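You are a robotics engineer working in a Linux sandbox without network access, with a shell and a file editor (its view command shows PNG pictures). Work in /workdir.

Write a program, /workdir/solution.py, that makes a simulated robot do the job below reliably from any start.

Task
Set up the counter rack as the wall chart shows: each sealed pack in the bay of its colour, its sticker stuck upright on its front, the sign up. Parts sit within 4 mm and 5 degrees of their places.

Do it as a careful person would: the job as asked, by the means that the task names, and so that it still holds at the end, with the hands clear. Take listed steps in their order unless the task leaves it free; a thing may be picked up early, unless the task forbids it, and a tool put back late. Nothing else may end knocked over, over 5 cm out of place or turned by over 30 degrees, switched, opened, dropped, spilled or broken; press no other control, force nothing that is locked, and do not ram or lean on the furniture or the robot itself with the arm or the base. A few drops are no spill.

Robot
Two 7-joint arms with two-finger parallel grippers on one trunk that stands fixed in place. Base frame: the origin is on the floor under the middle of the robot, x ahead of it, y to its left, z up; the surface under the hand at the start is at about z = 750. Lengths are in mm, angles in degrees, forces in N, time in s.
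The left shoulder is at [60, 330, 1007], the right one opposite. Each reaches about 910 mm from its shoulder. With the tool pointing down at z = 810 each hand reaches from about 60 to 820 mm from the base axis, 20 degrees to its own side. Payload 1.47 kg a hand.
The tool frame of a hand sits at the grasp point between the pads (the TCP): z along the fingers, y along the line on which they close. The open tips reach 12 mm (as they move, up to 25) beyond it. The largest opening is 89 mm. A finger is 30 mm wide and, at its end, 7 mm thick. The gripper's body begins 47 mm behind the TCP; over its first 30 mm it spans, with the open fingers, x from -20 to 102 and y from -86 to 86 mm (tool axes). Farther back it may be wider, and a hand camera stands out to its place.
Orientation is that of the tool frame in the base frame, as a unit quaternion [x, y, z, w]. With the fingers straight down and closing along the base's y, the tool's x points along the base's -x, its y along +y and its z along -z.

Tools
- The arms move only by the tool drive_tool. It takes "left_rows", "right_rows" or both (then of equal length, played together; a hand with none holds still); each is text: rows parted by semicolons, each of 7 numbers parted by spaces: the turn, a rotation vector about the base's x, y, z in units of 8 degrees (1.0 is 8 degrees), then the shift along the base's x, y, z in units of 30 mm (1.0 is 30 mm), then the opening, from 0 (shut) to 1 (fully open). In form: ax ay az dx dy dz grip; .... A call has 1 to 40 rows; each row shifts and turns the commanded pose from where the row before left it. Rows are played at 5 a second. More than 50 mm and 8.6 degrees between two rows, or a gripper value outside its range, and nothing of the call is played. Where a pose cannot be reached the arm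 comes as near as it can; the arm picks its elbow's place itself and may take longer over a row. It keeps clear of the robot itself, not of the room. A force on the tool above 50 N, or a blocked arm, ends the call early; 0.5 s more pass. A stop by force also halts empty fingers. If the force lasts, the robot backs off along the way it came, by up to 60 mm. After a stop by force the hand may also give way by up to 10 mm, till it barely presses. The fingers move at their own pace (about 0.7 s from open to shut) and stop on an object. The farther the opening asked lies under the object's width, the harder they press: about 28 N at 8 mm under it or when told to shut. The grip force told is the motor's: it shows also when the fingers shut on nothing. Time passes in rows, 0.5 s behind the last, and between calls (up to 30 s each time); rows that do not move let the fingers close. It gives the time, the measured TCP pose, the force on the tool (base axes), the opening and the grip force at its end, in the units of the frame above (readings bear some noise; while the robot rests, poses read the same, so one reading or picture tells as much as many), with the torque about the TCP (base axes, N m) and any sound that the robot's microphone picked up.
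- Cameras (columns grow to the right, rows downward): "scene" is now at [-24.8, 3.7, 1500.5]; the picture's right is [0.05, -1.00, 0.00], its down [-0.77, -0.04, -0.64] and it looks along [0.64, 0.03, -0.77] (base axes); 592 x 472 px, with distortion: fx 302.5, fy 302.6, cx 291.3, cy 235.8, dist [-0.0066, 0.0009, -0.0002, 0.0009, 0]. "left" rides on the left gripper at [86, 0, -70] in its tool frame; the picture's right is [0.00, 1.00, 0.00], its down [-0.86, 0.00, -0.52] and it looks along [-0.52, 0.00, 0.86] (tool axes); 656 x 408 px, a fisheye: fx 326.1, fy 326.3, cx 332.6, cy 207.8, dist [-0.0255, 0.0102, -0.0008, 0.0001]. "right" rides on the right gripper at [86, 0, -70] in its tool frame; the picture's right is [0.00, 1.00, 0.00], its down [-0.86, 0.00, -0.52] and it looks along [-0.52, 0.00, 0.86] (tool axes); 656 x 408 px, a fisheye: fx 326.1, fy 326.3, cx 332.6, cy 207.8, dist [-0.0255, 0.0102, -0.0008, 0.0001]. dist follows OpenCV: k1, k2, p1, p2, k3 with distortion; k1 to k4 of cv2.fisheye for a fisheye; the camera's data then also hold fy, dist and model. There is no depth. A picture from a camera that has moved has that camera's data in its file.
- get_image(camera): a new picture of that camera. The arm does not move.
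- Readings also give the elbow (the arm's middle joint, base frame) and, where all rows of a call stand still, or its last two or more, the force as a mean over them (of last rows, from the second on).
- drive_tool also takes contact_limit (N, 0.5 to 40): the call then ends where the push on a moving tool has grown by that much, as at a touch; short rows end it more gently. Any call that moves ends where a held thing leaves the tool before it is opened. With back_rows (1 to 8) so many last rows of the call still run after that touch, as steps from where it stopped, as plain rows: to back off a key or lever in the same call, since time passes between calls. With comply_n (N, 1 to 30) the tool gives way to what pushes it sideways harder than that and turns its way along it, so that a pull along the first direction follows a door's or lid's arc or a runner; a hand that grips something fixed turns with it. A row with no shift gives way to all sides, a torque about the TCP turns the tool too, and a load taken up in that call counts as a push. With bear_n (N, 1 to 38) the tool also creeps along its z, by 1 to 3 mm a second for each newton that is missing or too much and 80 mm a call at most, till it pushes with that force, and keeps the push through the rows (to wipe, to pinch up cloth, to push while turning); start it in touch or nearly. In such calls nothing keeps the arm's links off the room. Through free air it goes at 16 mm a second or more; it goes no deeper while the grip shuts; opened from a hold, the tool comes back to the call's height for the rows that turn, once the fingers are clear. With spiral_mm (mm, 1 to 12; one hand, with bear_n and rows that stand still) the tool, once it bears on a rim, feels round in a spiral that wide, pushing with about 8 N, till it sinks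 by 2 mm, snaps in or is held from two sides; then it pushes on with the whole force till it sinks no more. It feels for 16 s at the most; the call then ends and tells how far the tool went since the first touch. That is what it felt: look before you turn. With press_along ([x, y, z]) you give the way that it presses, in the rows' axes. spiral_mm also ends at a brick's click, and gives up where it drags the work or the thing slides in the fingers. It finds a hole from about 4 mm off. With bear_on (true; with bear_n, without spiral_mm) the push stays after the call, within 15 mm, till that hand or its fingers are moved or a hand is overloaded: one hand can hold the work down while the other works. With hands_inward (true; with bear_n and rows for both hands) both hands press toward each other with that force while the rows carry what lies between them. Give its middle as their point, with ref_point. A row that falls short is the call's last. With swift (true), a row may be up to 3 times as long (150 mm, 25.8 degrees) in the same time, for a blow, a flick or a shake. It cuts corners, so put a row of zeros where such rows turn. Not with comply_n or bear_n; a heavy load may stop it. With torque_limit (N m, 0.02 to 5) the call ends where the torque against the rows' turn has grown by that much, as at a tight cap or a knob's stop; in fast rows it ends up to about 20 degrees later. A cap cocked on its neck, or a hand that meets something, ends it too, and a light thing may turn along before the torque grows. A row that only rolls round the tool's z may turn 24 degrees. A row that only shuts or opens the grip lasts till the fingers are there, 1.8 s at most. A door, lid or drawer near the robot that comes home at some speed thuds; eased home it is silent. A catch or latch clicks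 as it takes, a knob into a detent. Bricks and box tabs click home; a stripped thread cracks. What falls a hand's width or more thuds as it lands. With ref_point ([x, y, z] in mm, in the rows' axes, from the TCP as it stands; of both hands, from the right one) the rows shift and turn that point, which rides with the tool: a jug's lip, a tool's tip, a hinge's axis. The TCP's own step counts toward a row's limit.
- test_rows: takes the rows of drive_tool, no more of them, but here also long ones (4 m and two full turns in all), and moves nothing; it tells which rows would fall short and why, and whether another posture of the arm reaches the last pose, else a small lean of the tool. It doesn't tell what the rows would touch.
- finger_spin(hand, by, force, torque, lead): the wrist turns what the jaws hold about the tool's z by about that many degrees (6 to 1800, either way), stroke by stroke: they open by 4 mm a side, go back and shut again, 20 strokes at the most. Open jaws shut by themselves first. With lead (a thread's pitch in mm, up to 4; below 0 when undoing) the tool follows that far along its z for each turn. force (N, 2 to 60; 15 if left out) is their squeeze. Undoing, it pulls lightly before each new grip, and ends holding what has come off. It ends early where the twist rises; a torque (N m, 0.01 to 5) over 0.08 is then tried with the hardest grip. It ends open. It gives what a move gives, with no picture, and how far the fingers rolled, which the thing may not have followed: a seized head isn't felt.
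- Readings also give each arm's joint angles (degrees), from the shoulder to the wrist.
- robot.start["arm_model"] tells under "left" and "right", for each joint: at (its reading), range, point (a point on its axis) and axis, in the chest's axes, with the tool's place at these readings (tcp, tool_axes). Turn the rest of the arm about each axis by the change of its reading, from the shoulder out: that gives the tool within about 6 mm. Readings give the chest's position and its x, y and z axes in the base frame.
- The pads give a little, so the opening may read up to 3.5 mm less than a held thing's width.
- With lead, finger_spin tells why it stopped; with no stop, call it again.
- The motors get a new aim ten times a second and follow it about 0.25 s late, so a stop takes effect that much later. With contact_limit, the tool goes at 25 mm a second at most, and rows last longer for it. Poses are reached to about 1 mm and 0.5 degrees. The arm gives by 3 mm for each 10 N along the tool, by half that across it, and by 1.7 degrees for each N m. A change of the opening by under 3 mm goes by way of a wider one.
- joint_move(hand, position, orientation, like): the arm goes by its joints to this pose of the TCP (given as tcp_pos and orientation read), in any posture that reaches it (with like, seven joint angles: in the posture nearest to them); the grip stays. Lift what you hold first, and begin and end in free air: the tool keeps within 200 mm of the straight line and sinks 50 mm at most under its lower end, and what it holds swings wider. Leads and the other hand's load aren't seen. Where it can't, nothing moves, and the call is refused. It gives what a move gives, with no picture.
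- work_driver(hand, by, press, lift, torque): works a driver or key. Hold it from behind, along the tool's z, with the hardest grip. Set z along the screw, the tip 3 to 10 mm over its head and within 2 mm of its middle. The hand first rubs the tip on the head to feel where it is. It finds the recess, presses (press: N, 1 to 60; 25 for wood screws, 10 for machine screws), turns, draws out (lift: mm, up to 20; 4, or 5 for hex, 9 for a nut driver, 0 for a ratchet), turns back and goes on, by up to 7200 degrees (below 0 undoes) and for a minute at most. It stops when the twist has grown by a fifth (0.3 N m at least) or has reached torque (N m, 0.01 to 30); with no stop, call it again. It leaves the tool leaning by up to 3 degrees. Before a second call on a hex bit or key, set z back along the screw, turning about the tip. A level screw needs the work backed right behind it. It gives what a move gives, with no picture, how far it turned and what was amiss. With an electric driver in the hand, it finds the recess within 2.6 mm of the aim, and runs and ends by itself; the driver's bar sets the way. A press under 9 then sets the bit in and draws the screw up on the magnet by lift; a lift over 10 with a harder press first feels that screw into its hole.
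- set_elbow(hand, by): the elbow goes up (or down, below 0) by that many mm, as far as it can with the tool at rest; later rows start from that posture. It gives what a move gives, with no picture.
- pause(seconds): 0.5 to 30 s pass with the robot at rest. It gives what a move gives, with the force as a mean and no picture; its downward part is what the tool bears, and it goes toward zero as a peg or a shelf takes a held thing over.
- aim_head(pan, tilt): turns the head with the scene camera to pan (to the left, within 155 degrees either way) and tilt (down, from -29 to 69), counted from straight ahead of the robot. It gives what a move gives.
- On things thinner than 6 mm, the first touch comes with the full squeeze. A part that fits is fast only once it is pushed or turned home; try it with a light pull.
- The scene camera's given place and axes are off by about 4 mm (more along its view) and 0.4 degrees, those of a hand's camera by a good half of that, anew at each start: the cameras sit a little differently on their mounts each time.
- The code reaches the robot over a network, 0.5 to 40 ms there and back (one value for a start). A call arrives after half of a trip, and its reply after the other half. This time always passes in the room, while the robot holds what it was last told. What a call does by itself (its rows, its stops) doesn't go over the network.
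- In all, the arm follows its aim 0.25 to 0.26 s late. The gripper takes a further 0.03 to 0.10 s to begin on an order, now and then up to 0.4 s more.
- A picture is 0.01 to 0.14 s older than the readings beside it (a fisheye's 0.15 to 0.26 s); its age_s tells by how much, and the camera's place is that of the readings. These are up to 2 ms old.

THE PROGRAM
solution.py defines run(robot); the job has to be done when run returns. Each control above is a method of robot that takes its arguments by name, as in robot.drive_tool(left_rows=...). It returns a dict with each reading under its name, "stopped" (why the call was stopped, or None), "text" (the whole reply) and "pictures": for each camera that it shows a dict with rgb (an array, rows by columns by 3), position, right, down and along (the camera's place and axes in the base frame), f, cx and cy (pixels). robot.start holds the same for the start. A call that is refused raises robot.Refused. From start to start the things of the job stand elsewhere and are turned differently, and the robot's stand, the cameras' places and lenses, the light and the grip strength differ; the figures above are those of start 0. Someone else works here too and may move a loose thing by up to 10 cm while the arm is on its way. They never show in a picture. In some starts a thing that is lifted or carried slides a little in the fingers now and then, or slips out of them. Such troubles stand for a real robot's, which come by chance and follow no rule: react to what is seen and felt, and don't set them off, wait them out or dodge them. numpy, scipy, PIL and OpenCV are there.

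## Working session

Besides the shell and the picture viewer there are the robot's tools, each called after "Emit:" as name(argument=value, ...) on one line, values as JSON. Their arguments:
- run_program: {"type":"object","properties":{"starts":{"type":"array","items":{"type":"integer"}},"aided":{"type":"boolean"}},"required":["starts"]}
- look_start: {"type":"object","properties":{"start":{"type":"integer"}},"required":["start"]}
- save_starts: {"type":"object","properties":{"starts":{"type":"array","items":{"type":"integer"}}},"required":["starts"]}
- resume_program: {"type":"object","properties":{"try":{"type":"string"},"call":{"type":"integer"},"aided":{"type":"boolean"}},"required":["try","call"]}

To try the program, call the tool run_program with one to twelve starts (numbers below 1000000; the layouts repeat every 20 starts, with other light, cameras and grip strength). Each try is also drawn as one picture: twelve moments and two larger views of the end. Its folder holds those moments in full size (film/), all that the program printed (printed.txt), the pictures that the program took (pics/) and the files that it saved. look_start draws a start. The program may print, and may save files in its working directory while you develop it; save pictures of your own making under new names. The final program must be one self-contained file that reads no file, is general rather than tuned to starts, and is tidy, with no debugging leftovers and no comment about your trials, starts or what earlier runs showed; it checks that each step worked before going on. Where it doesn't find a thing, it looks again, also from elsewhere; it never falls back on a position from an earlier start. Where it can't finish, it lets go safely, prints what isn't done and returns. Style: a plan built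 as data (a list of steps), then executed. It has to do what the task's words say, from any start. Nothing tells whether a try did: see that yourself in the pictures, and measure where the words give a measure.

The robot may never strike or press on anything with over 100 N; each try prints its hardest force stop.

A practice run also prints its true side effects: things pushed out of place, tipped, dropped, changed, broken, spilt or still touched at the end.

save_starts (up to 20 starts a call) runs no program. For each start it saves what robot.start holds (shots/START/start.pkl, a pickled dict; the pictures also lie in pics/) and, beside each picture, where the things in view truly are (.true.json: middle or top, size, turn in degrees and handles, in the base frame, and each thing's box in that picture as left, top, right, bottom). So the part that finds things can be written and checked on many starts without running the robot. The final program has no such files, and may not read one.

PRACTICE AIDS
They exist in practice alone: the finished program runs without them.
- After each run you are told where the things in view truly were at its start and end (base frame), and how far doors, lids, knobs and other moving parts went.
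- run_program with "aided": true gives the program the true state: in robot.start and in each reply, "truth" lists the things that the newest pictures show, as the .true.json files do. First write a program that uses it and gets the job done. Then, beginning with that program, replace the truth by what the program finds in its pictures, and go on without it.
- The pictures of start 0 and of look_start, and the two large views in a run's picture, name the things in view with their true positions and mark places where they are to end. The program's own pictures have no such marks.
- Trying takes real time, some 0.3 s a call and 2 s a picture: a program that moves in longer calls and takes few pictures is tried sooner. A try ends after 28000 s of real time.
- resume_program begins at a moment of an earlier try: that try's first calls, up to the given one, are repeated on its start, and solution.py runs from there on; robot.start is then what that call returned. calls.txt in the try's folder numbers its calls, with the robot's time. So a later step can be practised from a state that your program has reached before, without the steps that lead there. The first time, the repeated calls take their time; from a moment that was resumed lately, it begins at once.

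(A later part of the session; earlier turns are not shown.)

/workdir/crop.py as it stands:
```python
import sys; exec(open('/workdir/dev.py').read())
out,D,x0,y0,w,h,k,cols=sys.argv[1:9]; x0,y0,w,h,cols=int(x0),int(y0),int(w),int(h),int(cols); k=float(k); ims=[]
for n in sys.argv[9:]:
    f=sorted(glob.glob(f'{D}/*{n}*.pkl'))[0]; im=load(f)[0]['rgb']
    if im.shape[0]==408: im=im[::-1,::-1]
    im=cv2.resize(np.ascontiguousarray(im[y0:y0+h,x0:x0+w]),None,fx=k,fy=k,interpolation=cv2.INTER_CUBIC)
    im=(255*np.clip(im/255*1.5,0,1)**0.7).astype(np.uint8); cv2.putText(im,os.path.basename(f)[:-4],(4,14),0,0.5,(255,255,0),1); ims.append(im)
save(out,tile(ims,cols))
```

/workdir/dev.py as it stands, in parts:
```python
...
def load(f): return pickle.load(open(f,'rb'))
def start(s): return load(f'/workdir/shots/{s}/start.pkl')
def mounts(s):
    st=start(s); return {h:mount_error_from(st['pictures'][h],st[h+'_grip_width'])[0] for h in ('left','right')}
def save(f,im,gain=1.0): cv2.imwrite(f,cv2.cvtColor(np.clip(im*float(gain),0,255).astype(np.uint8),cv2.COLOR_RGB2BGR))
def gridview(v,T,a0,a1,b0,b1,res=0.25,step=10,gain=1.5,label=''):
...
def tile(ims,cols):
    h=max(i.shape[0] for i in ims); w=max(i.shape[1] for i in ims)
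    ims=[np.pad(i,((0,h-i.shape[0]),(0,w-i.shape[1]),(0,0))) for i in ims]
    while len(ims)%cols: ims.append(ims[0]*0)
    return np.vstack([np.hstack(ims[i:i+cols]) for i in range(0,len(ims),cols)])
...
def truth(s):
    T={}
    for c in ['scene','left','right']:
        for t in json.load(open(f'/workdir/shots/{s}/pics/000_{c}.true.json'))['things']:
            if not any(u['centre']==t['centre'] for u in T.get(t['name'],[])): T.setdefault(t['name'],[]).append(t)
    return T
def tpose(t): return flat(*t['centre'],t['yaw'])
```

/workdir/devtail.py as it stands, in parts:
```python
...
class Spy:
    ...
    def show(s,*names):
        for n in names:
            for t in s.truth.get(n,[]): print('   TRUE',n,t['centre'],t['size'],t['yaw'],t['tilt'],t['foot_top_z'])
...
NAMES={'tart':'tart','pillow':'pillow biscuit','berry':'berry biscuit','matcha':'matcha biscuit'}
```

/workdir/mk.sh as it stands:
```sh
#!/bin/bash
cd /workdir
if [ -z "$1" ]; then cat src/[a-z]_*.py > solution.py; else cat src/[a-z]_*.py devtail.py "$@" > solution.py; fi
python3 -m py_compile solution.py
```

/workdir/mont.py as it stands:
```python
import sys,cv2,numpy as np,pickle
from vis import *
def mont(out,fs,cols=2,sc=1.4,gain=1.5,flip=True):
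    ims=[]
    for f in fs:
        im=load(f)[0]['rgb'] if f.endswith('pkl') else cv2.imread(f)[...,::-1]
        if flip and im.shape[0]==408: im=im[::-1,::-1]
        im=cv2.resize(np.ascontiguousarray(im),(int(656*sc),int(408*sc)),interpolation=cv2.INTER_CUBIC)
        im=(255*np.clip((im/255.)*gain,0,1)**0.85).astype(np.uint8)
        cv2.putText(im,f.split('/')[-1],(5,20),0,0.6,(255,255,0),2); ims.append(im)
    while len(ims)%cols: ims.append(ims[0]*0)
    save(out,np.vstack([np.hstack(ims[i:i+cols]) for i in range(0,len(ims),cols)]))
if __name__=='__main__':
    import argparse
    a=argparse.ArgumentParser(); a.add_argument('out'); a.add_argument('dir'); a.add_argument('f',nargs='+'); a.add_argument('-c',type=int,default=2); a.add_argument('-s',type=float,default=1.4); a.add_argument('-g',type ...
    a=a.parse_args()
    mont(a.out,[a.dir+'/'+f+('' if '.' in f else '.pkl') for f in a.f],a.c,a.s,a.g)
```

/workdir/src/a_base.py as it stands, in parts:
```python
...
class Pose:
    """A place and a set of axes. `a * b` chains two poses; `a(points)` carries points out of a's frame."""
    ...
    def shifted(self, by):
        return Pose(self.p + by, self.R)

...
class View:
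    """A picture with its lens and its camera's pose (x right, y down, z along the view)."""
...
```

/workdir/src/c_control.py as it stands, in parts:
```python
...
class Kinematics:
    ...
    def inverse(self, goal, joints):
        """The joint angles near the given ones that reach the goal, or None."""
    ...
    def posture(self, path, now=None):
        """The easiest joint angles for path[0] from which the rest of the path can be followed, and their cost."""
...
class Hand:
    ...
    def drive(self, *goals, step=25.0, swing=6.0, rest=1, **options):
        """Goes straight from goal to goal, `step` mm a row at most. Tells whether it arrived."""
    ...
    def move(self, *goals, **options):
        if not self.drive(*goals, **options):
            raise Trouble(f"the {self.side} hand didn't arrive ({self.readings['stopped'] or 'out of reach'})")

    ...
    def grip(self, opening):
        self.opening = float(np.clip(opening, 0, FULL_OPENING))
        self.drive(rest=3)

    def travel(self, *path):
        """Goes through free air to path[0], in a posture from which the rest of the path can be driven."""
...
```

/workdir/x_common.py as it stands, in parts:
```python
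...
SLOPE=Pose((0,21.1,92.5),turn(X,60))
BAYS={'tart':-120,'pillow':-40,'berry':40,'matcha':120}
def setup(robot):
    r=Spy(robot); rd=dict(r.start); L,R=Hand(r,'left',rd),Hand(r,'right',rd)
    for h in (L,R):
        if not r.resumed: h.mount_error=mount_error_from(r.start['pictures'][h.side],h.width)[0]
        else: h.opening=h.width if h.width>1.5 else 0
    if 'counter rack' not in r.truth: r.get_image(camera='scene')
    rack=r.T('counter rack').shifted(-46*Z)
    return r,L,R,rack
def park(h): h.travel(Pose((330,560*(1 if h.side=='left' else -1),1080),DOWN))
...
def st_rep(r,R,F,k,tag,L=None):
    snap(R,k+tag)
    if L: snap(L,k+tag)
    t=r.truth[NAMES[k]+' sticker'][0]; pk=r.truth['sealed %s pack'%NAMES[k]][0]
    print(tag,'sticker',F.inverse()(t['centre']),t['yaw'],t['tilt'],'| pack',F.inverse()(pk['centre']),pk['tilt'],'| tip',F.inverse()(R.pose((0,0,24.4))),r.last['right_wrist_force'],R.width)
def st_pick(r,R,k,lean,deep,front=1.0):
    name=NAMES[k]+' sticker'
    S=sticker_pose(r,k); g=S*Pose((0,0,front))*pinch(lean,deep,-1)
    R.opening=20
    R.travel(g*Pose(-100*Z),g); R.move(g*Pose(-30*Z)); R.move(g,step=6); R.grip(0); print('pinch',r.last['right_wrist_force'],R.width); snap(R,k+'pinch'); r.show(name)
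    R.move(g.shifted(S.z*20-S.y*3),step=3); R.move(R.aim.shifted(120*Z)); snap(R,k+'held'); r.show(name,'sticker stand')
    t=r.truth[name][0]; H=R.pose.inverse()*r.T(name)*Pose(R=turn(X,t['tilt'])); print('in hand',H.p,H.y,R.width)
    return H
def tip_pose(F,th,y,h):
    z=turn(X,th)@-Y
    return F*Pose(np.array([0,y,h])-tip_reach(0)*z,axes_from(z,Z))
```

View /workdir/tmp/a.png

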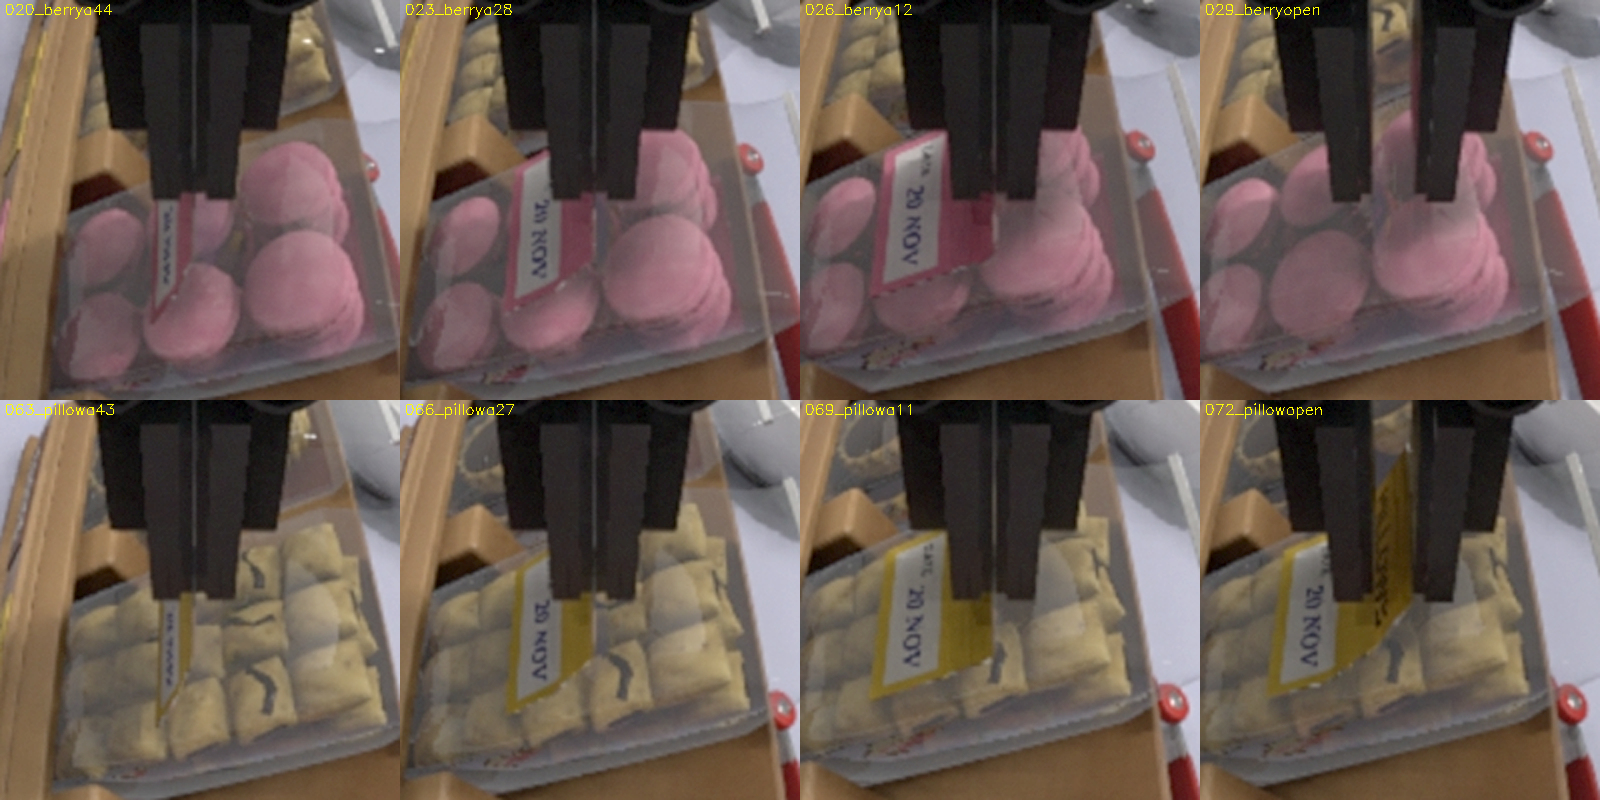

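```bash
cd /workdir; cat > tmp/t.py <<'E'
exec(open('/workdir/dev.py').read())
exec(open('/workdir/x_common.py').read())
M=mounts(2); rack=tpose(truth(2)['counter rack'][0]).shifted(-46*Z)
ims=[]
for k,ns in [('berry',['a60','a44','a28','a12']),('pillow',['a27','a11','open','back0']),('tart',['a25','a15','open','back0'])]:
    F=rack*SLOPE*Pose((BAYS[k],-27.8,26))
    for n in ns:
        p,T,rd=load(glob.glob(f'runs/011_start2/*_{k}{n}.pkl')[0]); v=View(p,M['right'])
        t=[t for t in T if t['name']==NAMES[k]+' sticker'][0]
        u=F.inverse()(t['centre'])[0]
        P=F*Pose((u+20,0,0),np.column_stack([Y,Z,X]))
        ims.append(gridview(v,P,-30,30,-10,40,res=0.15,step=5,gain=1.8,label=k+n))
save('tmp/a.png',tile(ims,4))
E
./py tmp/t.py
```

```text
Traceback (most recent call last):
  File "/workdir/tmp/t.py", line 9, in <module>
    t=[t for t in T if t['name']==NAMES[k]+' sticker'][0]
                                  ^^^^^
NameError: name 'NAMES' is not defined
```

View /workdir/tmp/a.png

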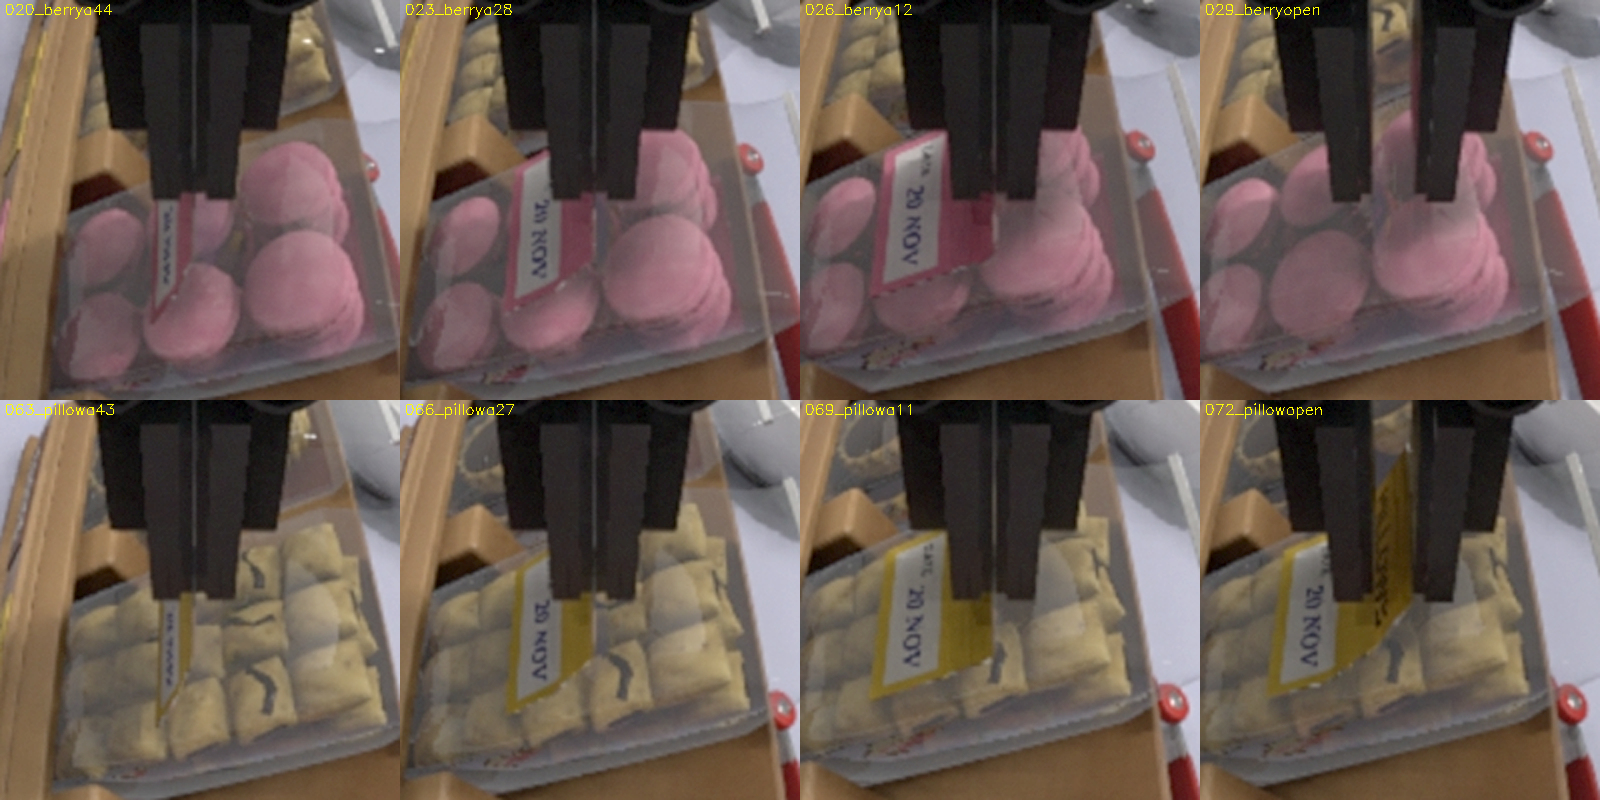

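```bash
cd /workdir; echo "NAMES={'tart':'tart','pillow':'pillow biscuit','berry':'berry biscuit','matcha':'matcha biscuit'}" >> dev.py; ./py tmp/t.py
```

```text
(no output)
```

View /workdir/tmp/a.png

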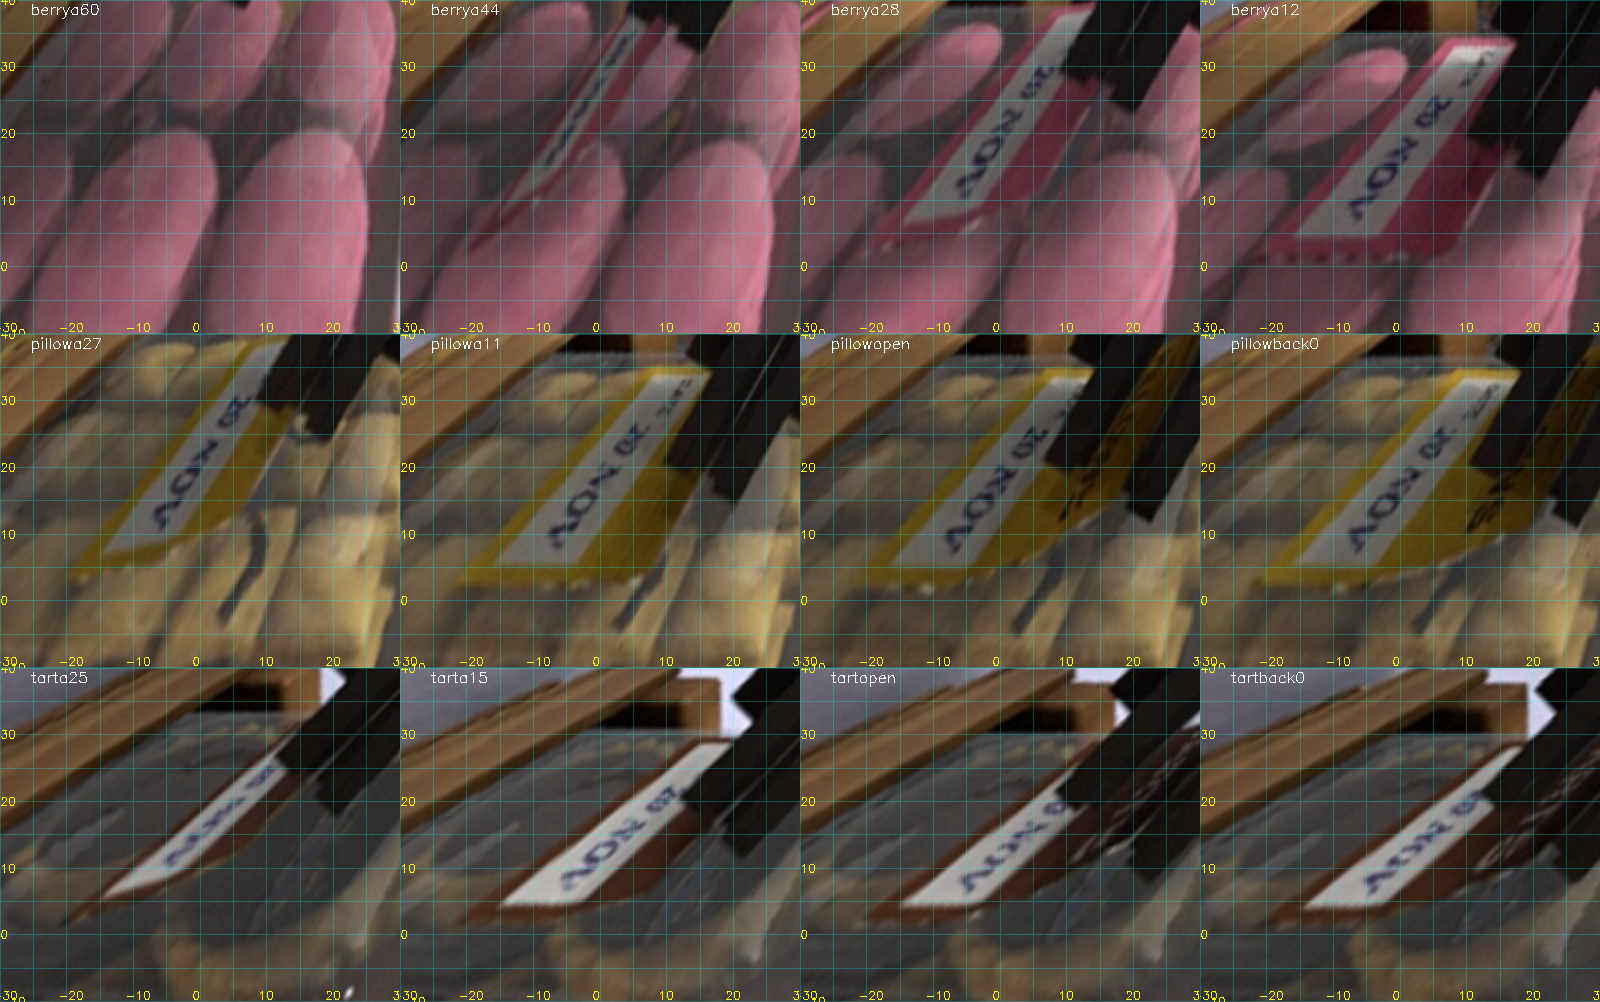

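```bash
cd /workdir; cat > tmp/chain.py <<'E'
import numpy as np
from scipy.optimize import minimize
def run(th,h,out=0.8,n=4,l=8.8):
    def pts(q):
        a=np.radians(th)-np.cumsum(q); y=out*np.cos(np.radians(th))+np.cumsum(l*np.cos(a)); z=h-out*np.sin(np.radians(th))-np.cumsum(l*np.sin(a)); return y,z
    r=minimize(lambda q:(q**2).sum(),np.full(n,0.3),constraints={'type':'ineq','fun':lambda q:pts(q)[1]})
    y,z=pts(r.x); return y[-1],np.degrees(r.x).round(),z.round(1)
for th,h in [(60,31),(60,28),(62,24),(65,20),(68,15),(72,10),(78,6),(85,3),(90,1)]: print(th,h,run(th,h))
E
./py tmp/chain.py
cat > x7.py <<'E'
def run(robot):
    r,L,R,rack=setup(robot); r.verbose=False
    park(L)
    r.get_image(camera='scene')
    for k,deep,front,last,bear in [('berry',8,3.5,90,3),('pillow',8,2.5,95,3),('tart',10,4,90,4)]:
        print('=====',k,deep,front,last,bear)
        H=st_pick(r,R,k,30,deep,front)
        F=rack*SLOPE*Pose((BAYS[k],-28.8+1,26))
        Lf=H.p[2]+22-24.4; print('free',Lf)
        at=lambda th,h,c: tip_pose(F,th,-22+c*Lf/36,h)
        R.travel(at(60,60,18).shifted(80*Z),at(60,31,18),at(90,0,35)); R.move(at(60,40,18))
        R.move(at(60,31,18),at(62,24,25.2),at(68,15,29.8),at(72,10,31.7),step=2.5); st_rep(r,R,F,k,'h10')
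        R.move(at(78,6,33.4),at(last,3,34.5),step=2,swing=3); st_rep(r,R,F,k,'h3')
        R.drive(rest=10,bear_n=bear); st_rep(r,R,F,k,'bear'); print(r.last['text'][-300:]); R.aim=R.pose
        R.grip(7); st_rep(r,R,F,k,'open')
        R.move(R.aim.shifted(4*F.z+2*F.y),step=2); st_rep(r,R,F,k,'up')
        R.move(R.aim.shifted(6*F.y),step=2); st_rep(r,R,F,k,'back1')
        R.move(R.aim.shifted(8*F.y),step=2); st_rep(r,R,F,k,'back2')
        R.move(R.aim.shifted(40*F.z)); st_rep(r,R,F,k,'away'); r.show('counter rack')
        R.move(R.aim.shifted(40*F.z+60*Z))
E
./mk.sh x_common.py x7.py
```

```text
60 31 (np.float64(18.302571312853217), array([0., 0., 0., 0.]), array([22.7, 15.1,  7.6,  0. ]))
60 28 (np.float64(22.543525498263094), array([5., 4., 2., 1.]), array([20.1, 13.2,  6.5,  0. ]))
62 24 (np.float64(26.469382299986236), array([10.,  8.,  6.,  3.]), array([16.4, 10.4,  5. ,  0. ]))
65 20 (np.float64(29.152581238865018), array([16., 13.,  9.,  5.]), array([12.6,  7.4,  3.4,  0. ]))
68 15 (np.float64(31.362804966643246), array([22., 18., 12.,  6.]), array([8. , 3.8, 1.4, 0. ]))
72 10 (np.float64(32.77360658810774), array([31., 23., 14.,  4.]), array([3.4, 0.7, 0. , 0. ]))
78 6 (np.float64(34.061822529579764), array([47., 27.,  4., -0.]), array([0.6, 0. , 0. , 0. ]))
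85 3 (np.float64(34.98950135593733), array([71., 14.,  0., -0.]), array([-0., -0.,  0., -0.]))
90 1 (np.float64(35.19772697916911), array([89.,  1.,  0., -0.]), array([-0., -0., -0., -0.]))
```

```bash
cd /workdir; sed -i 's/at(62,24,25.2),at(68,15,29.8),at(72,10,31.7)/at(62,24,26.4),at(68,15,31.3),at(72,10,32.8)/; s/at(78,6,33.4),at(last,3,34.5)/at(78,6,34),at(last,3,35)/' x7.py; ./mk.sh x_common.py x7.py
```

```text
(no output)
```

Emit:
resume_program(try="006_start2", call=80, aided=true)

```text
start 2: the program crashed; ended at 210 s after 55 calls; force stops 0; side effects: show pillows label is still touched; picture: runs/012_start2/film.png
truly, at the start (base frame, mm): counter rack middle [576.0, 125.0, 796.0], turned -88.0 degrees; sealed tart pack middle [516.0, 441.0, 763.0], turned -179.0 degrees; tart sticker middle [563.0, -195.0, 805.0], turned -97.0 degrees; sealed pillow biscuit pack middle [454.0, 294.0, 763.0], turned -180.0 degrees; pillow biscuit sticker middle [551.0, -294.0, 805.0], turned -97.0 degrees; sealed berry biscuit pack middle [424.0, 449.0, 763.0], turned 171.0 degrees; berry biscuit sticker middle [569.0, -145.0, 805.0], turned -97.0 degrees; sealed matcha biscuit pack middle [598.0, 403.0, 763.0], turned 178.0 degrees; matcha biscuit sticker middle [557.0, -244.0, 805.0], turned -97.0 degrees; sign post middle [385.0, 109.0, 757.0], turned -142.0 degrees; sign post middle [476.0, 121.0, 757.0], turned -134.0 degrees; shop sign middle [423.0, -123.0, 776.0], turned -104.0 degrees; sticker stand middle [560.0, -220.0, 780.0], turned -97.0 degrees; mix label middle [685.0, -130.0, 750.0], turned -78.0 degrees; tart label middle [735.0, -115.0, 750.0], turned -98.0 degrees; tongs middle [700.0, 75.0, 765.0], turned -84.0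 degrees
truly, at the end (base frame, mm): counter rack middle [579.0, 124.0, 796.0], turned -87.0 degrees; sealed tart pack middle [568.0, 245.0, 824.0], turned -87.0 degrees; tart sticker middle [564.0, -195.0, 805.0], turned -97.0 degrees; sealed pillow biscuit pack middle [573.0, 165.0, 824.0], turned -87.0 degrees; pillow biscuit sticker middle [560.0, 181.0, 842.0], turned -164.0 degrees; sealed berry biscuit pack middle [509.0, 62.0, 792.0], turned -96.0 degrees; berry biscuit sticker middle [505.0, 60.0, 806.0], turned -97.0 degrees; sealed matcha biscuit pack middle [598.0, 403.0, 763.0], turned 178.0 degrees; matcha biscuit sticker middle [558.0, -245.0, 805.0], turned -97.0 degrees; sign post middle [463.0, 123.0, 757.0], turned -12.0 degrees; shop sign middle [423.0, -123.0, 776.0], turned -104.0 degrees; tongs middle [700.0, 75.0, 765.0], turned -84.0 degrees; pillow biscuit dish middle [835.0, 160.0, 764.0], turned -85.0 degrees; weighing bowl middle [720.0, 420.0, 784.0], turned -90.0 degrees; pillow biscuit middle [859.0, 147.0, 759.0], turned 75.0 degrees; pillow biscuit middle [862.0, 172.0, 759.0], turned -21.0 degrees

pinch [-0.8, 0.0, 0.7] 0.4
   TRUE berry biscuit sticker [563.0, -144.0, 807.0] [40.0, 44.0, 0.0] -97.0 48 [789.0, 825.0]
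   TRUE berry biscuit sticker [555.0, -142.0, 931.0] [40.0, 44.0, 0.0] -97.0 90 [909.0, 954.0]
   TRUE sticker stand [560.0, -220.0, 780.0] [204.0, 56.0, 59.0] -97.0 0 [750.0, 809.0]
in hand [-0.6  0.4 41.4] [-0.  0. -1.] 0.4
free 39.001495685714055
h10 sticker [-0.6  1.2  3.1] -86.0 62 | pack [ -1.1  -1.  -13.2] 60 | tip [-1.2 14.1  9.8] [0.3, -0.4, -0.5] 0.4
h3 sticker [-1.4  5.1 -1.6] -87.0 60 | pack [ -1.9   4.7 -16.9] 60 | tip [-2.  16.4  5.7] [-6.3, -0.1, 2.6] 0.4
bear sticker [-1.4  5.1 -1.6] -87.0 60 | pack [ -1.9   4.7 -16.9] 60 | tip [-1.9 16.3  5.4] [-2.4, 0.6, 2.1] 0.4
taken
open sticker [-0.4  3.7 -1.2] -87.0 60 | pack [ -1.    1.5 -17.5] 60 | tip [-0.6 16.2  4.4] [-0.1, 0.1, 0.3] 7.1
up sticker [0.5 4.3 3.7] -86.0 64 | pack [ -1.1   2.1 -12.6] 64 | tip [-0.4 18.1  8.5] [0.0, -0.2, -0.7] 7.1
back1 sticker [0.4 5.9 7. ] -88.0 65 | pack [-0.2  3.7 -9.3] 65 | tip [-0.2 23.2  8.3] [0.4, 0.0, -0.1] 7.1
back2 sticker [-0.5 14.8  7.5] -88.0 64 | pack [-1.  11.8 -9.3] 64 | tip [-0.8 31.4  8.6] [-0.9, -0.4, 0.2] 7.1
away sticker [ 22.5 -51.   37.4] -97.0 33 | pack [ 20.6 -61.1  26.9] 33 | tip [-1.2 29.4 48.2] [-1.1, 0.2, 0.4] 7.1
   TRUE counter rack [579.0, 124.0, 796.0] [328.0, 118.0, 92.0] -87.0 0 [750.0, 842.0]
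===== pillow 8 2.5 95 3
pinch [-0.9, -0.6, 1.3] 0.2
   TRUE pillow biscuit sticker [548.0, -294.0, 807.0] [40.0, 44.0, 0.0] -97.0 53 [788.0, 826.0]
   TRUE pillow biscuit sticker [537.0, -292.0, 932.0] [40.0, 44.0, 0.0] -97.0 90 [910.0, 954.0]
   TRUE sticker stand [561.0, -220.0, 780.0] [204.0, 56.0, 59.0] -97.0 0 [750.0, 809.0]
in hand [ 0.5 -0.1 37.3] [ 0. -0. -1.] 0.2
free 34.90276775186724
h10 sticker [-0.7 -3.   4.4] -88.0 86 | pack [ -0.1   0.4 -15.6] 60 | tip [-1.6  8.9 10. ] [-0.9, -0.5, 0.8] 0.2
Traceback (most recent call last):
  File "solution.py", line 472, in run
    R.move(at(78,6,34),at(last,3,35),step=2,swing=3); st_rep(r,R,F,k,'h3')
    ~~~~~~^^^^^^^^^^^^^^^^^^^^^^^^^^^^^^^^^^^^^^^^^^
  File "solution.py", line 338, in move
    raise Trouble(f"the {self.side} hand didn't arrive ({self.readings['stopped'] or 'out of reach'})")
<run_path>.Trouble: the right hand didn't arrive (out of reach)
```

```bash
cd /workdir; ./py crop.py tmp/a.png runs/012_start2 200 40 260 220 1.5 4 berrypinch berryh10 berryh3 berryopen berryup berryback1 berryback2 pillowh10
```

```text
(no output)
```

View /workdir/tmp/a.png

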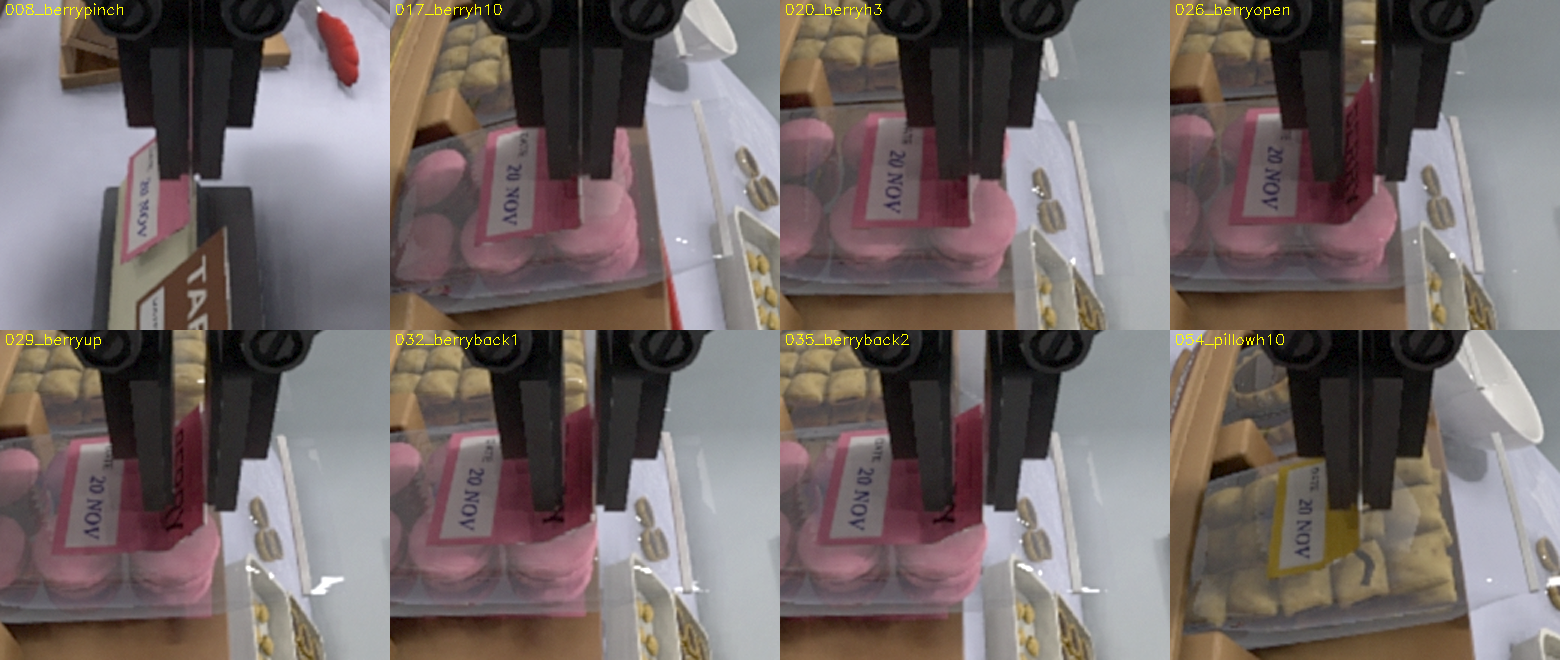

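```bash
cd /workdir; ./py crop.py tmp/a.png runs/011_start2 200 40 260 220 2 3 berrypinch pillowpinch tartpinch berryheld pillowheld berryaway; tail -5 runs/012_start2/calls.txt | cut -c1-600
```

```text
131 196.2 s drive_tool
132 200.5 s drive_tool
133 201.5 s pause
134 201.5 s get_image
135 210.1 s drive_tool
```

View /workdir/tmp/a.png

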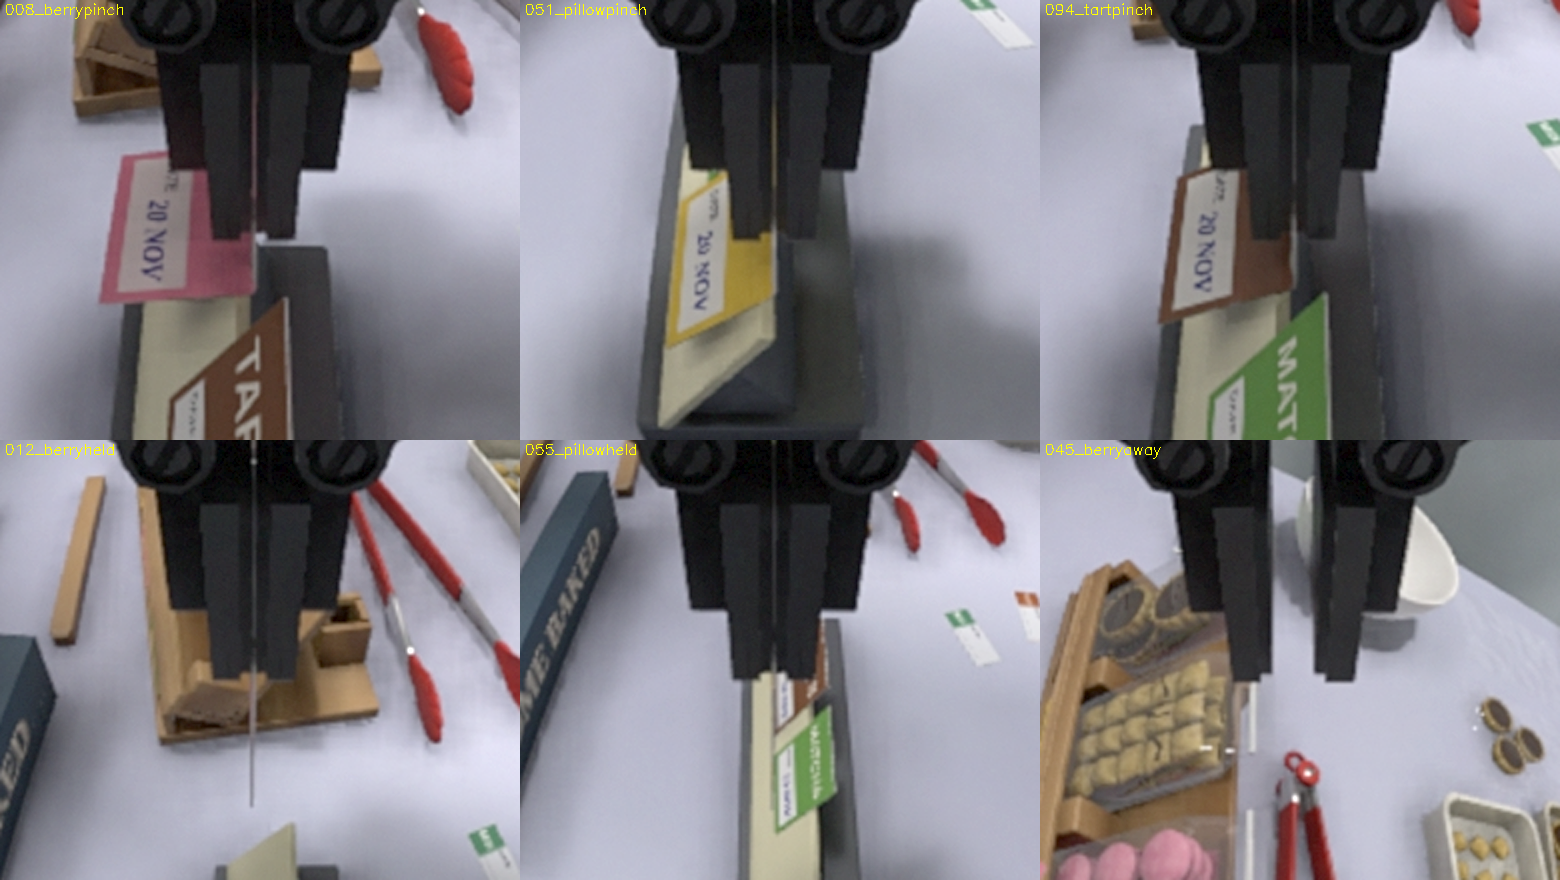

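```bash
cd /workdir; for r in 008 009 010; do echo "#### $r"; grep -v '^  #' runs/${r}_start2/printed.txt | cut -c1-150; done; sed -n '/^def run/,$p' runs/010_start2/solution.py
```

```text
#### 008
   TRUE berry biscuit sticker [533.0, -140.0, 838.0] [40.0, 44.0, 0.0] -97.0 70 [818.0, 859.0]
in hand [-0.3  0.5 35.3] [[-1. -0.  0.]
 [-0.  0. -1.]
 [ 0. -1. -0.]]
g4 TRUE [ 0.1 -2.1 12.8] -88.0 80 | pack [573.0, 85.0, 824.0] | edge by hand [ -0.2 -23.    4.6]
g1 TRUE [ 0.2 -1.   8.8] -88.0 80 | pack [573.0, 85.0, 824.0] | edge by hand [ -0.9 -21.8   1.1]
g-1 TRUE [-0.8 -1.3  7.4] -88.0 80 | pack [573.0, 85.0, 824.0] | edge by hand [ -1.2 -21.8  -0.9]
open TRUE [-0.8 -1.3  7.4] -88.0 80 | pack [573.0, 85.0, 824.0] | edge by hand [ -1.2 -21.9  -0.9]
back TRUE [0.3 4.4 9.6] -88.0 80 | pack [573.0, 85.0, 824.0] | edge by hand [ -0.6 -16.1   1.4]
away TRUE [ 0.5 28.5 17.7] -88.0 80 | pack [573.0, 85.0, 824.0] | edge by hand [-0.   7.6 10. ]
late TRUE [ 0.4 80.9 49.1] -88.0 81 | pack [573.0, 85.0, 824.0] | edge by hand [-0.  59.6 40.9]
#### 009
open6 TRUE [ 0.3 -0.8  6.6] -88.0 79 [40.0, 44.0, 0.0] | pack [574.0, 87.0, 824.0]
open TRUE [0.3 0.  7.1] -88.0 78 [40.0, 44.0, 0.0] | pack [574.0, 87.0, 824.0]
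back TRUE [0.3 4.5 7.3] -87.0 77 [40.0, 44.0, 0.0] | pack [575.0, 87.0, 828.0]
away TRUE [ 1.6 28.3 14.2] -88.0 81 [40.0, 44.0, 0.0] | pack [574.0, 86.0, 824.0]
late TRUE [ 2.6 80.2 44.2] -87.0 81 [40.0, 44.0, 0.0] | pack [574.0, 86.0, 824.0]
#### 010
g0 TRUE [ 2.  -4.4 12.7] -88.0 94 [40.0, 44.0, 0.0] | pack [573.0, 85.0, 824.0] | by hand [ 1.1 -4.7 11.8] [-0.3, -0.7, -0.3]
g-2 TRUE [ 1.1 -4.7 11.3] -88.0 92 [40.0, 44.0, 0.0] | pack [573.0, 85.0, 824.0] | by hand [ 0.7 -4.6  9.9] [0.2, 0.9, 0.7]
g-4 TRUE [ 2.1 -5.1 10. ] -88.0 88 [40.0, 44.0, 0.0] | pack [573.0, 85.0, 824.0] | by hand [ 1.7 -5.   7.9] [0.1, 0.4, 0.3]
g-7 TRUE [ 2.1 -6.3  8.1] -88.0 83 [40.0, 44.0, 0.0] | pack [573.0, 85.0, 824.0] | by hand [ 1.3 -5.1  5.1] [-0.7, -0.1, -0.9]
g-10 TRUE [ 1.2 -5.3  6.3] -88.0 78 [40.0, 44.0, 0.0] | pack [573.0, 85.0, 824.0] | by hand [ 0.7 -3.7  1.3] [-0.5, 0.4, -0.3]
open TRUE [ 1.2 -5.3  6.3] -88.0 80 [40.0, 44.0, 0.0] | pack [574.0, 85.0, 824.0] | by hand [ 0.5 -3.5  2. ] [-2.3, 1.0, 0.7]
back TRUE [0.3 0.  7.1] -88.0 77 [40.0, 44.0, 0.0] | pack [575.0, 85.0, 828.0] | by hand [0.2 1.1 3. ] [-1.8, -0.1, 0.7]
away TRUE [1.5 9.1 5.4] -88.0 59 [40.0, 44.0, 0.0] | pack [577.0, 84.0, 834.0] | by hand [ 1.5 21.9  2.9] [0.5, 0.2, -0.1]
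late TRUE [1.5 9.1 5.4] -88.0 59 [40.0, 44.0, 0.0] | pack [577.0, 84.0, 834.0] | by hand [ 0.5 73.6 32.9] [-0.3, 0.0, 0.4]
def run(robot):
    r,L,R,rack=setup(robot)
    k='berry'; name=NAMES[k]+' sticker'
    F=rack*SLOPE*Pose((BAYS[k],-28.8+1,26))
    H=Pose((-0.3,0.3,35.5),np.array([[-1,0,0],[0,0,-1],[0,-1,0]]))
    def at(ang,gap,up=0): return F*Pose((0,-22+up,gap),turn(X,ang))*Pose((0,22,0))*H.inverse()
    def rep(tag,pic=False):
        snap(R,tag)
        if pic: snap(L,tag)
        t=r.truth[name][0]; print(tag,'TRUE',F.inverse()(t['centre']),t['yaw'],t['tilt'],t['size'],'| pack',r.truth['sealed berry biscuit pack'][0]['centre'],'| by hand',F.inverse()((R.pose*H).p),r.last['right_wrist_force'])
    R.move(at(20,8)); R.move(at(35,8))
    for gap in (0,-2,-4,-7,-10):
        R.move(at(35,gap),step=2,rest=2); rep('g%d'%gap,gap==-10)
    R.grip(10); rep('open')
    R.move(R.aim.shifted(6*F.y),step=2); rep('back',False)
    R.move(R.aim.shifted(20*F.y),step=3); rep('away',True)
    R.move(R.aim.shifted(60*Z)); r.pause(seconds=10); rep('late',True)
```

```bash
cd /workdir; ls runs/005_start19 runs/004_start2 runs/003_start1 | tr '\n' ' '
```

```text
runs/003_start1: c0.pkl c1.pkl c2.pkl c3.pkl c4.pkl calls.txt film film.png pics printed.txt solution.py  runs/004_start2: calls.txt film film.png g0.pkl g1.pkl p0.pkl p1.pkl p2.pkl pics printed.txt q0.pkl r0.pkl r1.pkl r2.pkl r3.pkl r4.pkl r5.pkl s0.pkl s1.pkl s2.pkl s3.pkl solution.py  runs/005_start19: calls.txt f1.pkl f17.pkl f73.pkl film film.png h0.pkl h1.pkl h17.pkl h2.pkl h73.pkl pics printed.txt r0.pkl r2.pkl r3.pkl r4.pkl r5.pkl r7.pkl r8.pkl r9.pkl solution.py 
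```

```bash
cd /workdir; ./py mont.py tmp/a.png runs/005_start19 h0 h1 h2 h17 -c 2 -s 1.2
```

```text
(no output)
```

View /workdir/tmp/a.png

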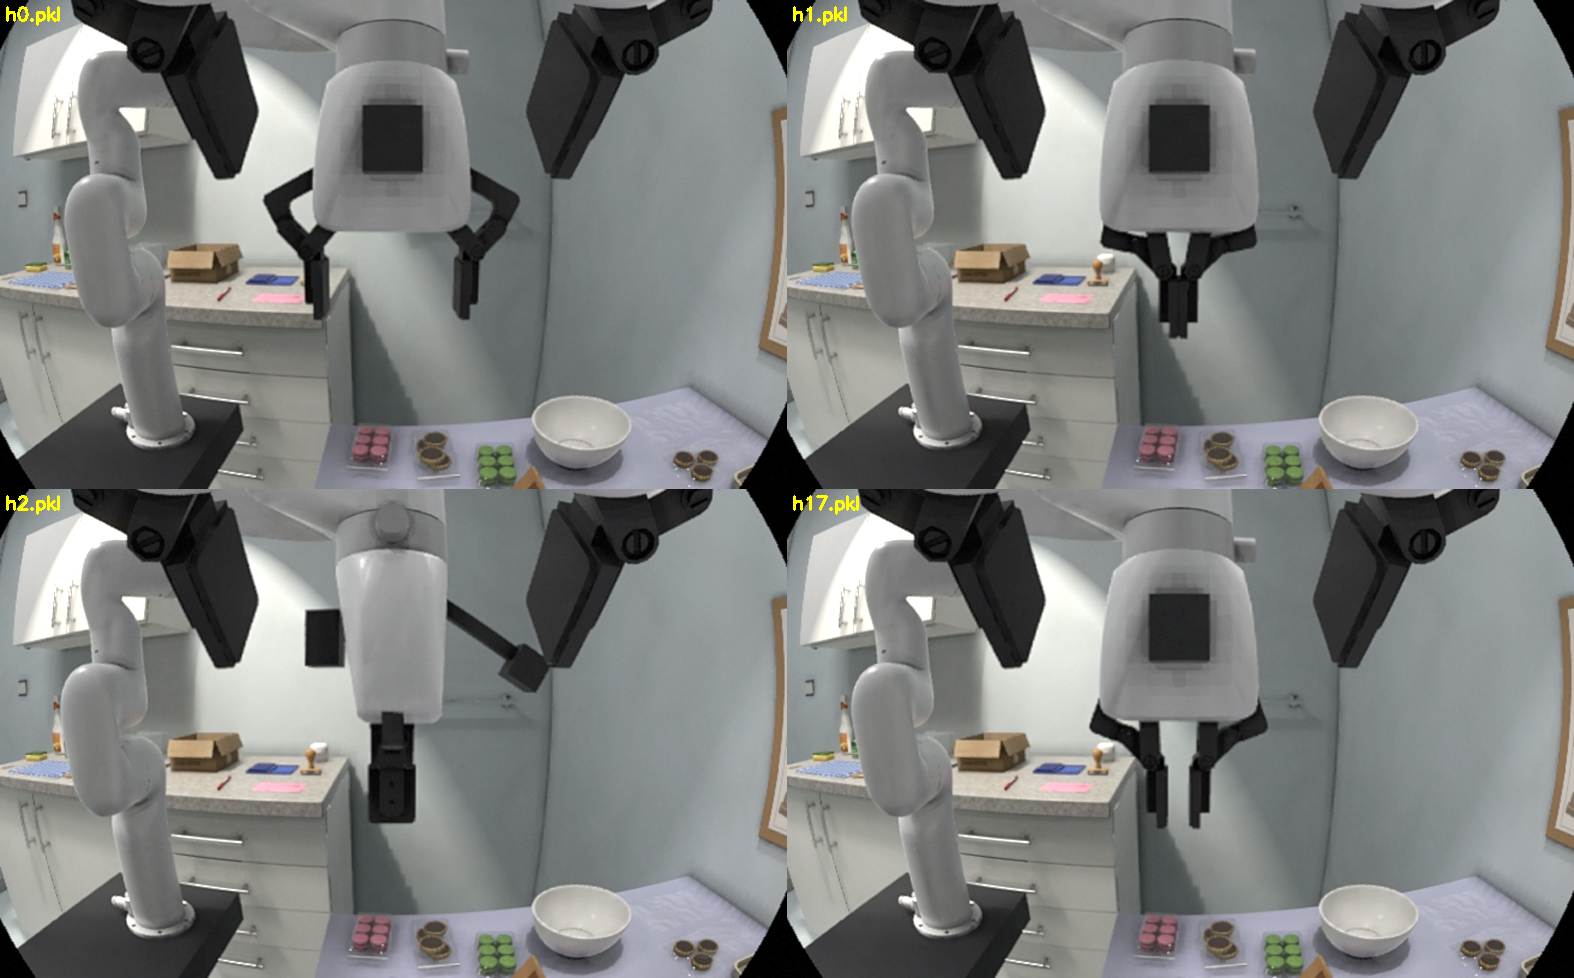

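```bash
cd /workdir; cat > tmp/t.py <<'E'
exec(open('/workdir/dev.py').read())
exec(open('/workdir/x_common.py').read())
for s in [2,1,11,12,14,18]:
    st=start(s); K=Kinematics(st,'right'); rack=tpose(truth(s)['counter rack'][0]).shifted(-46*Z)
    for k in BAYS:
        F=rack*SLOPE*Pose((BAYS[k],-27.8,26))
        path=[tip_pose(F,th,y,h) for th,y,h in [(65,0,60),(65,0,30),(75,10,10),(85,12,4),(95,13,0),(95,13,40)]]
        q,c=K.posture(path)
        if q is None: print(s,k,None); continue
        qs=[q]
        for g in path: qs.append(K.inverse(g,qs[-1]))
        print(s,k,round(c,1),qs[1].round(),qs[5].round())
E
./py tmp/t.py; ./py -c "
exec(open('/workdir/dev.py').read())
print(load('runs/012_start2/054_pillowh10.pkl')[2]['right_joint angles'],load('runs/012_start2/020_berryh3.pkl')[2]['right_joint angles'])"
```

```text
2 tart 22.0 [ 95.  55. -51.  81.  13.  40. 144.] [ 89.  60. -44.  81. -51.  29.  22.]
2 pillow 60.7 [ 91.  37. -43. 103. -10.  28. 155.] [ 90.  48. -44.  99. -74.  26.  40.]
2 berry 76.4 [ 88.  24. -42. 118. -27.  22. 162.] [100.  50. -61. 111. -86.  13.  56.]
2 matcha 76.3 [ 77.  13. -38. 129. -47.  19. 172.] [ 104.   52.  -70.  118. -118.    7.   88.]
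1 tart 60.5 [ 96.  30. -41. 110. -22.  30. 168.] [102.  46. -49. 107. -72.  27.  42.]
1 pillow None
1 berry 78.5 [-54. -16.  99. 139. -33.  15. 166.] [ -62.  -50.  105.  128. -111.    8.   84.]
1 matcha None
11 tart 60.8 [ 95.  41. -41.  93. -11.  42. 169.] [ 94.  51. -39.  92. -56.  41.  31.]
11 pillow None
11 berry None
11 matcha 25.1 [-37. -41.  90. 145.  28.  20. 130.] [-50. -67.  96. 144. -48.  -5.  37.]
12 tart 19.6 [ 84.  47. -51.  96.  19.  26. 126.] [ 84.  63. -61.  94. -58.   5.  31.]
12 pillow 66.2 [ 41.  25.  -7. 108. -45.  24. 164.] [  83.   60.  -65.   97. -105.    0.   75.]
12 berry 195.8 [ 34.  18.  -8. 119. -49.  16. 162.] [  86.  111. -105.  112.  -51.  -50.   65.]
12 matcha 181.4 [ 62.  18. -44. 131. -15.   4. 128.] [ 83. 109. -99. 123. -37. -56.  46.]
14 tart 68.6 [-71. -28. 121. 122. -14.  25. 162.] [-74. -44. 122. 117. -76.  23.  48.]
14 pillow 72.5 [-63. -16. 108. 135. -35.  21. 173.] [-63. -53. 104. 128. -88.   8.  66.]
14 berry 87.9 [-37. -19.  75. 149. -29.  11. 162.] [-58. -95.  88. 144. -59. -35.  57.]
14 matcha 33.6 [-35. -32.  77. 158.  45.   7.  97.] [-63. -76. 101. 161. -14. -39.   5.]
18 tart 17.5 [ 80.  56. -47.  75.  14.  38. 137.] [ 76.  63. -44.  75. -52.  23.  19.]
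18 pillow 17.8 [ 85.  47. -51.  96.  17.  27. 129.] [ 84.  61. -58.  93. -59.   8.  31.]
18 berry 68.7 [ 45.  25.  -9. 108. -44.  24. 165.] [ 84.  57. -62.  99. -98.   4.  66.]
18 matcha 211.6 [ 33.  18.  -5. 119. -52.  18. 165.] [  88.  112. -107.  111.  -54.  -50.   70.]
[74.2, 38.7, -27.6, 96.7, -38.5, 26.5, 175.7] [108.8, 61.4, -69.7, 120.5, -14.2, -3.2, 175.0]
```

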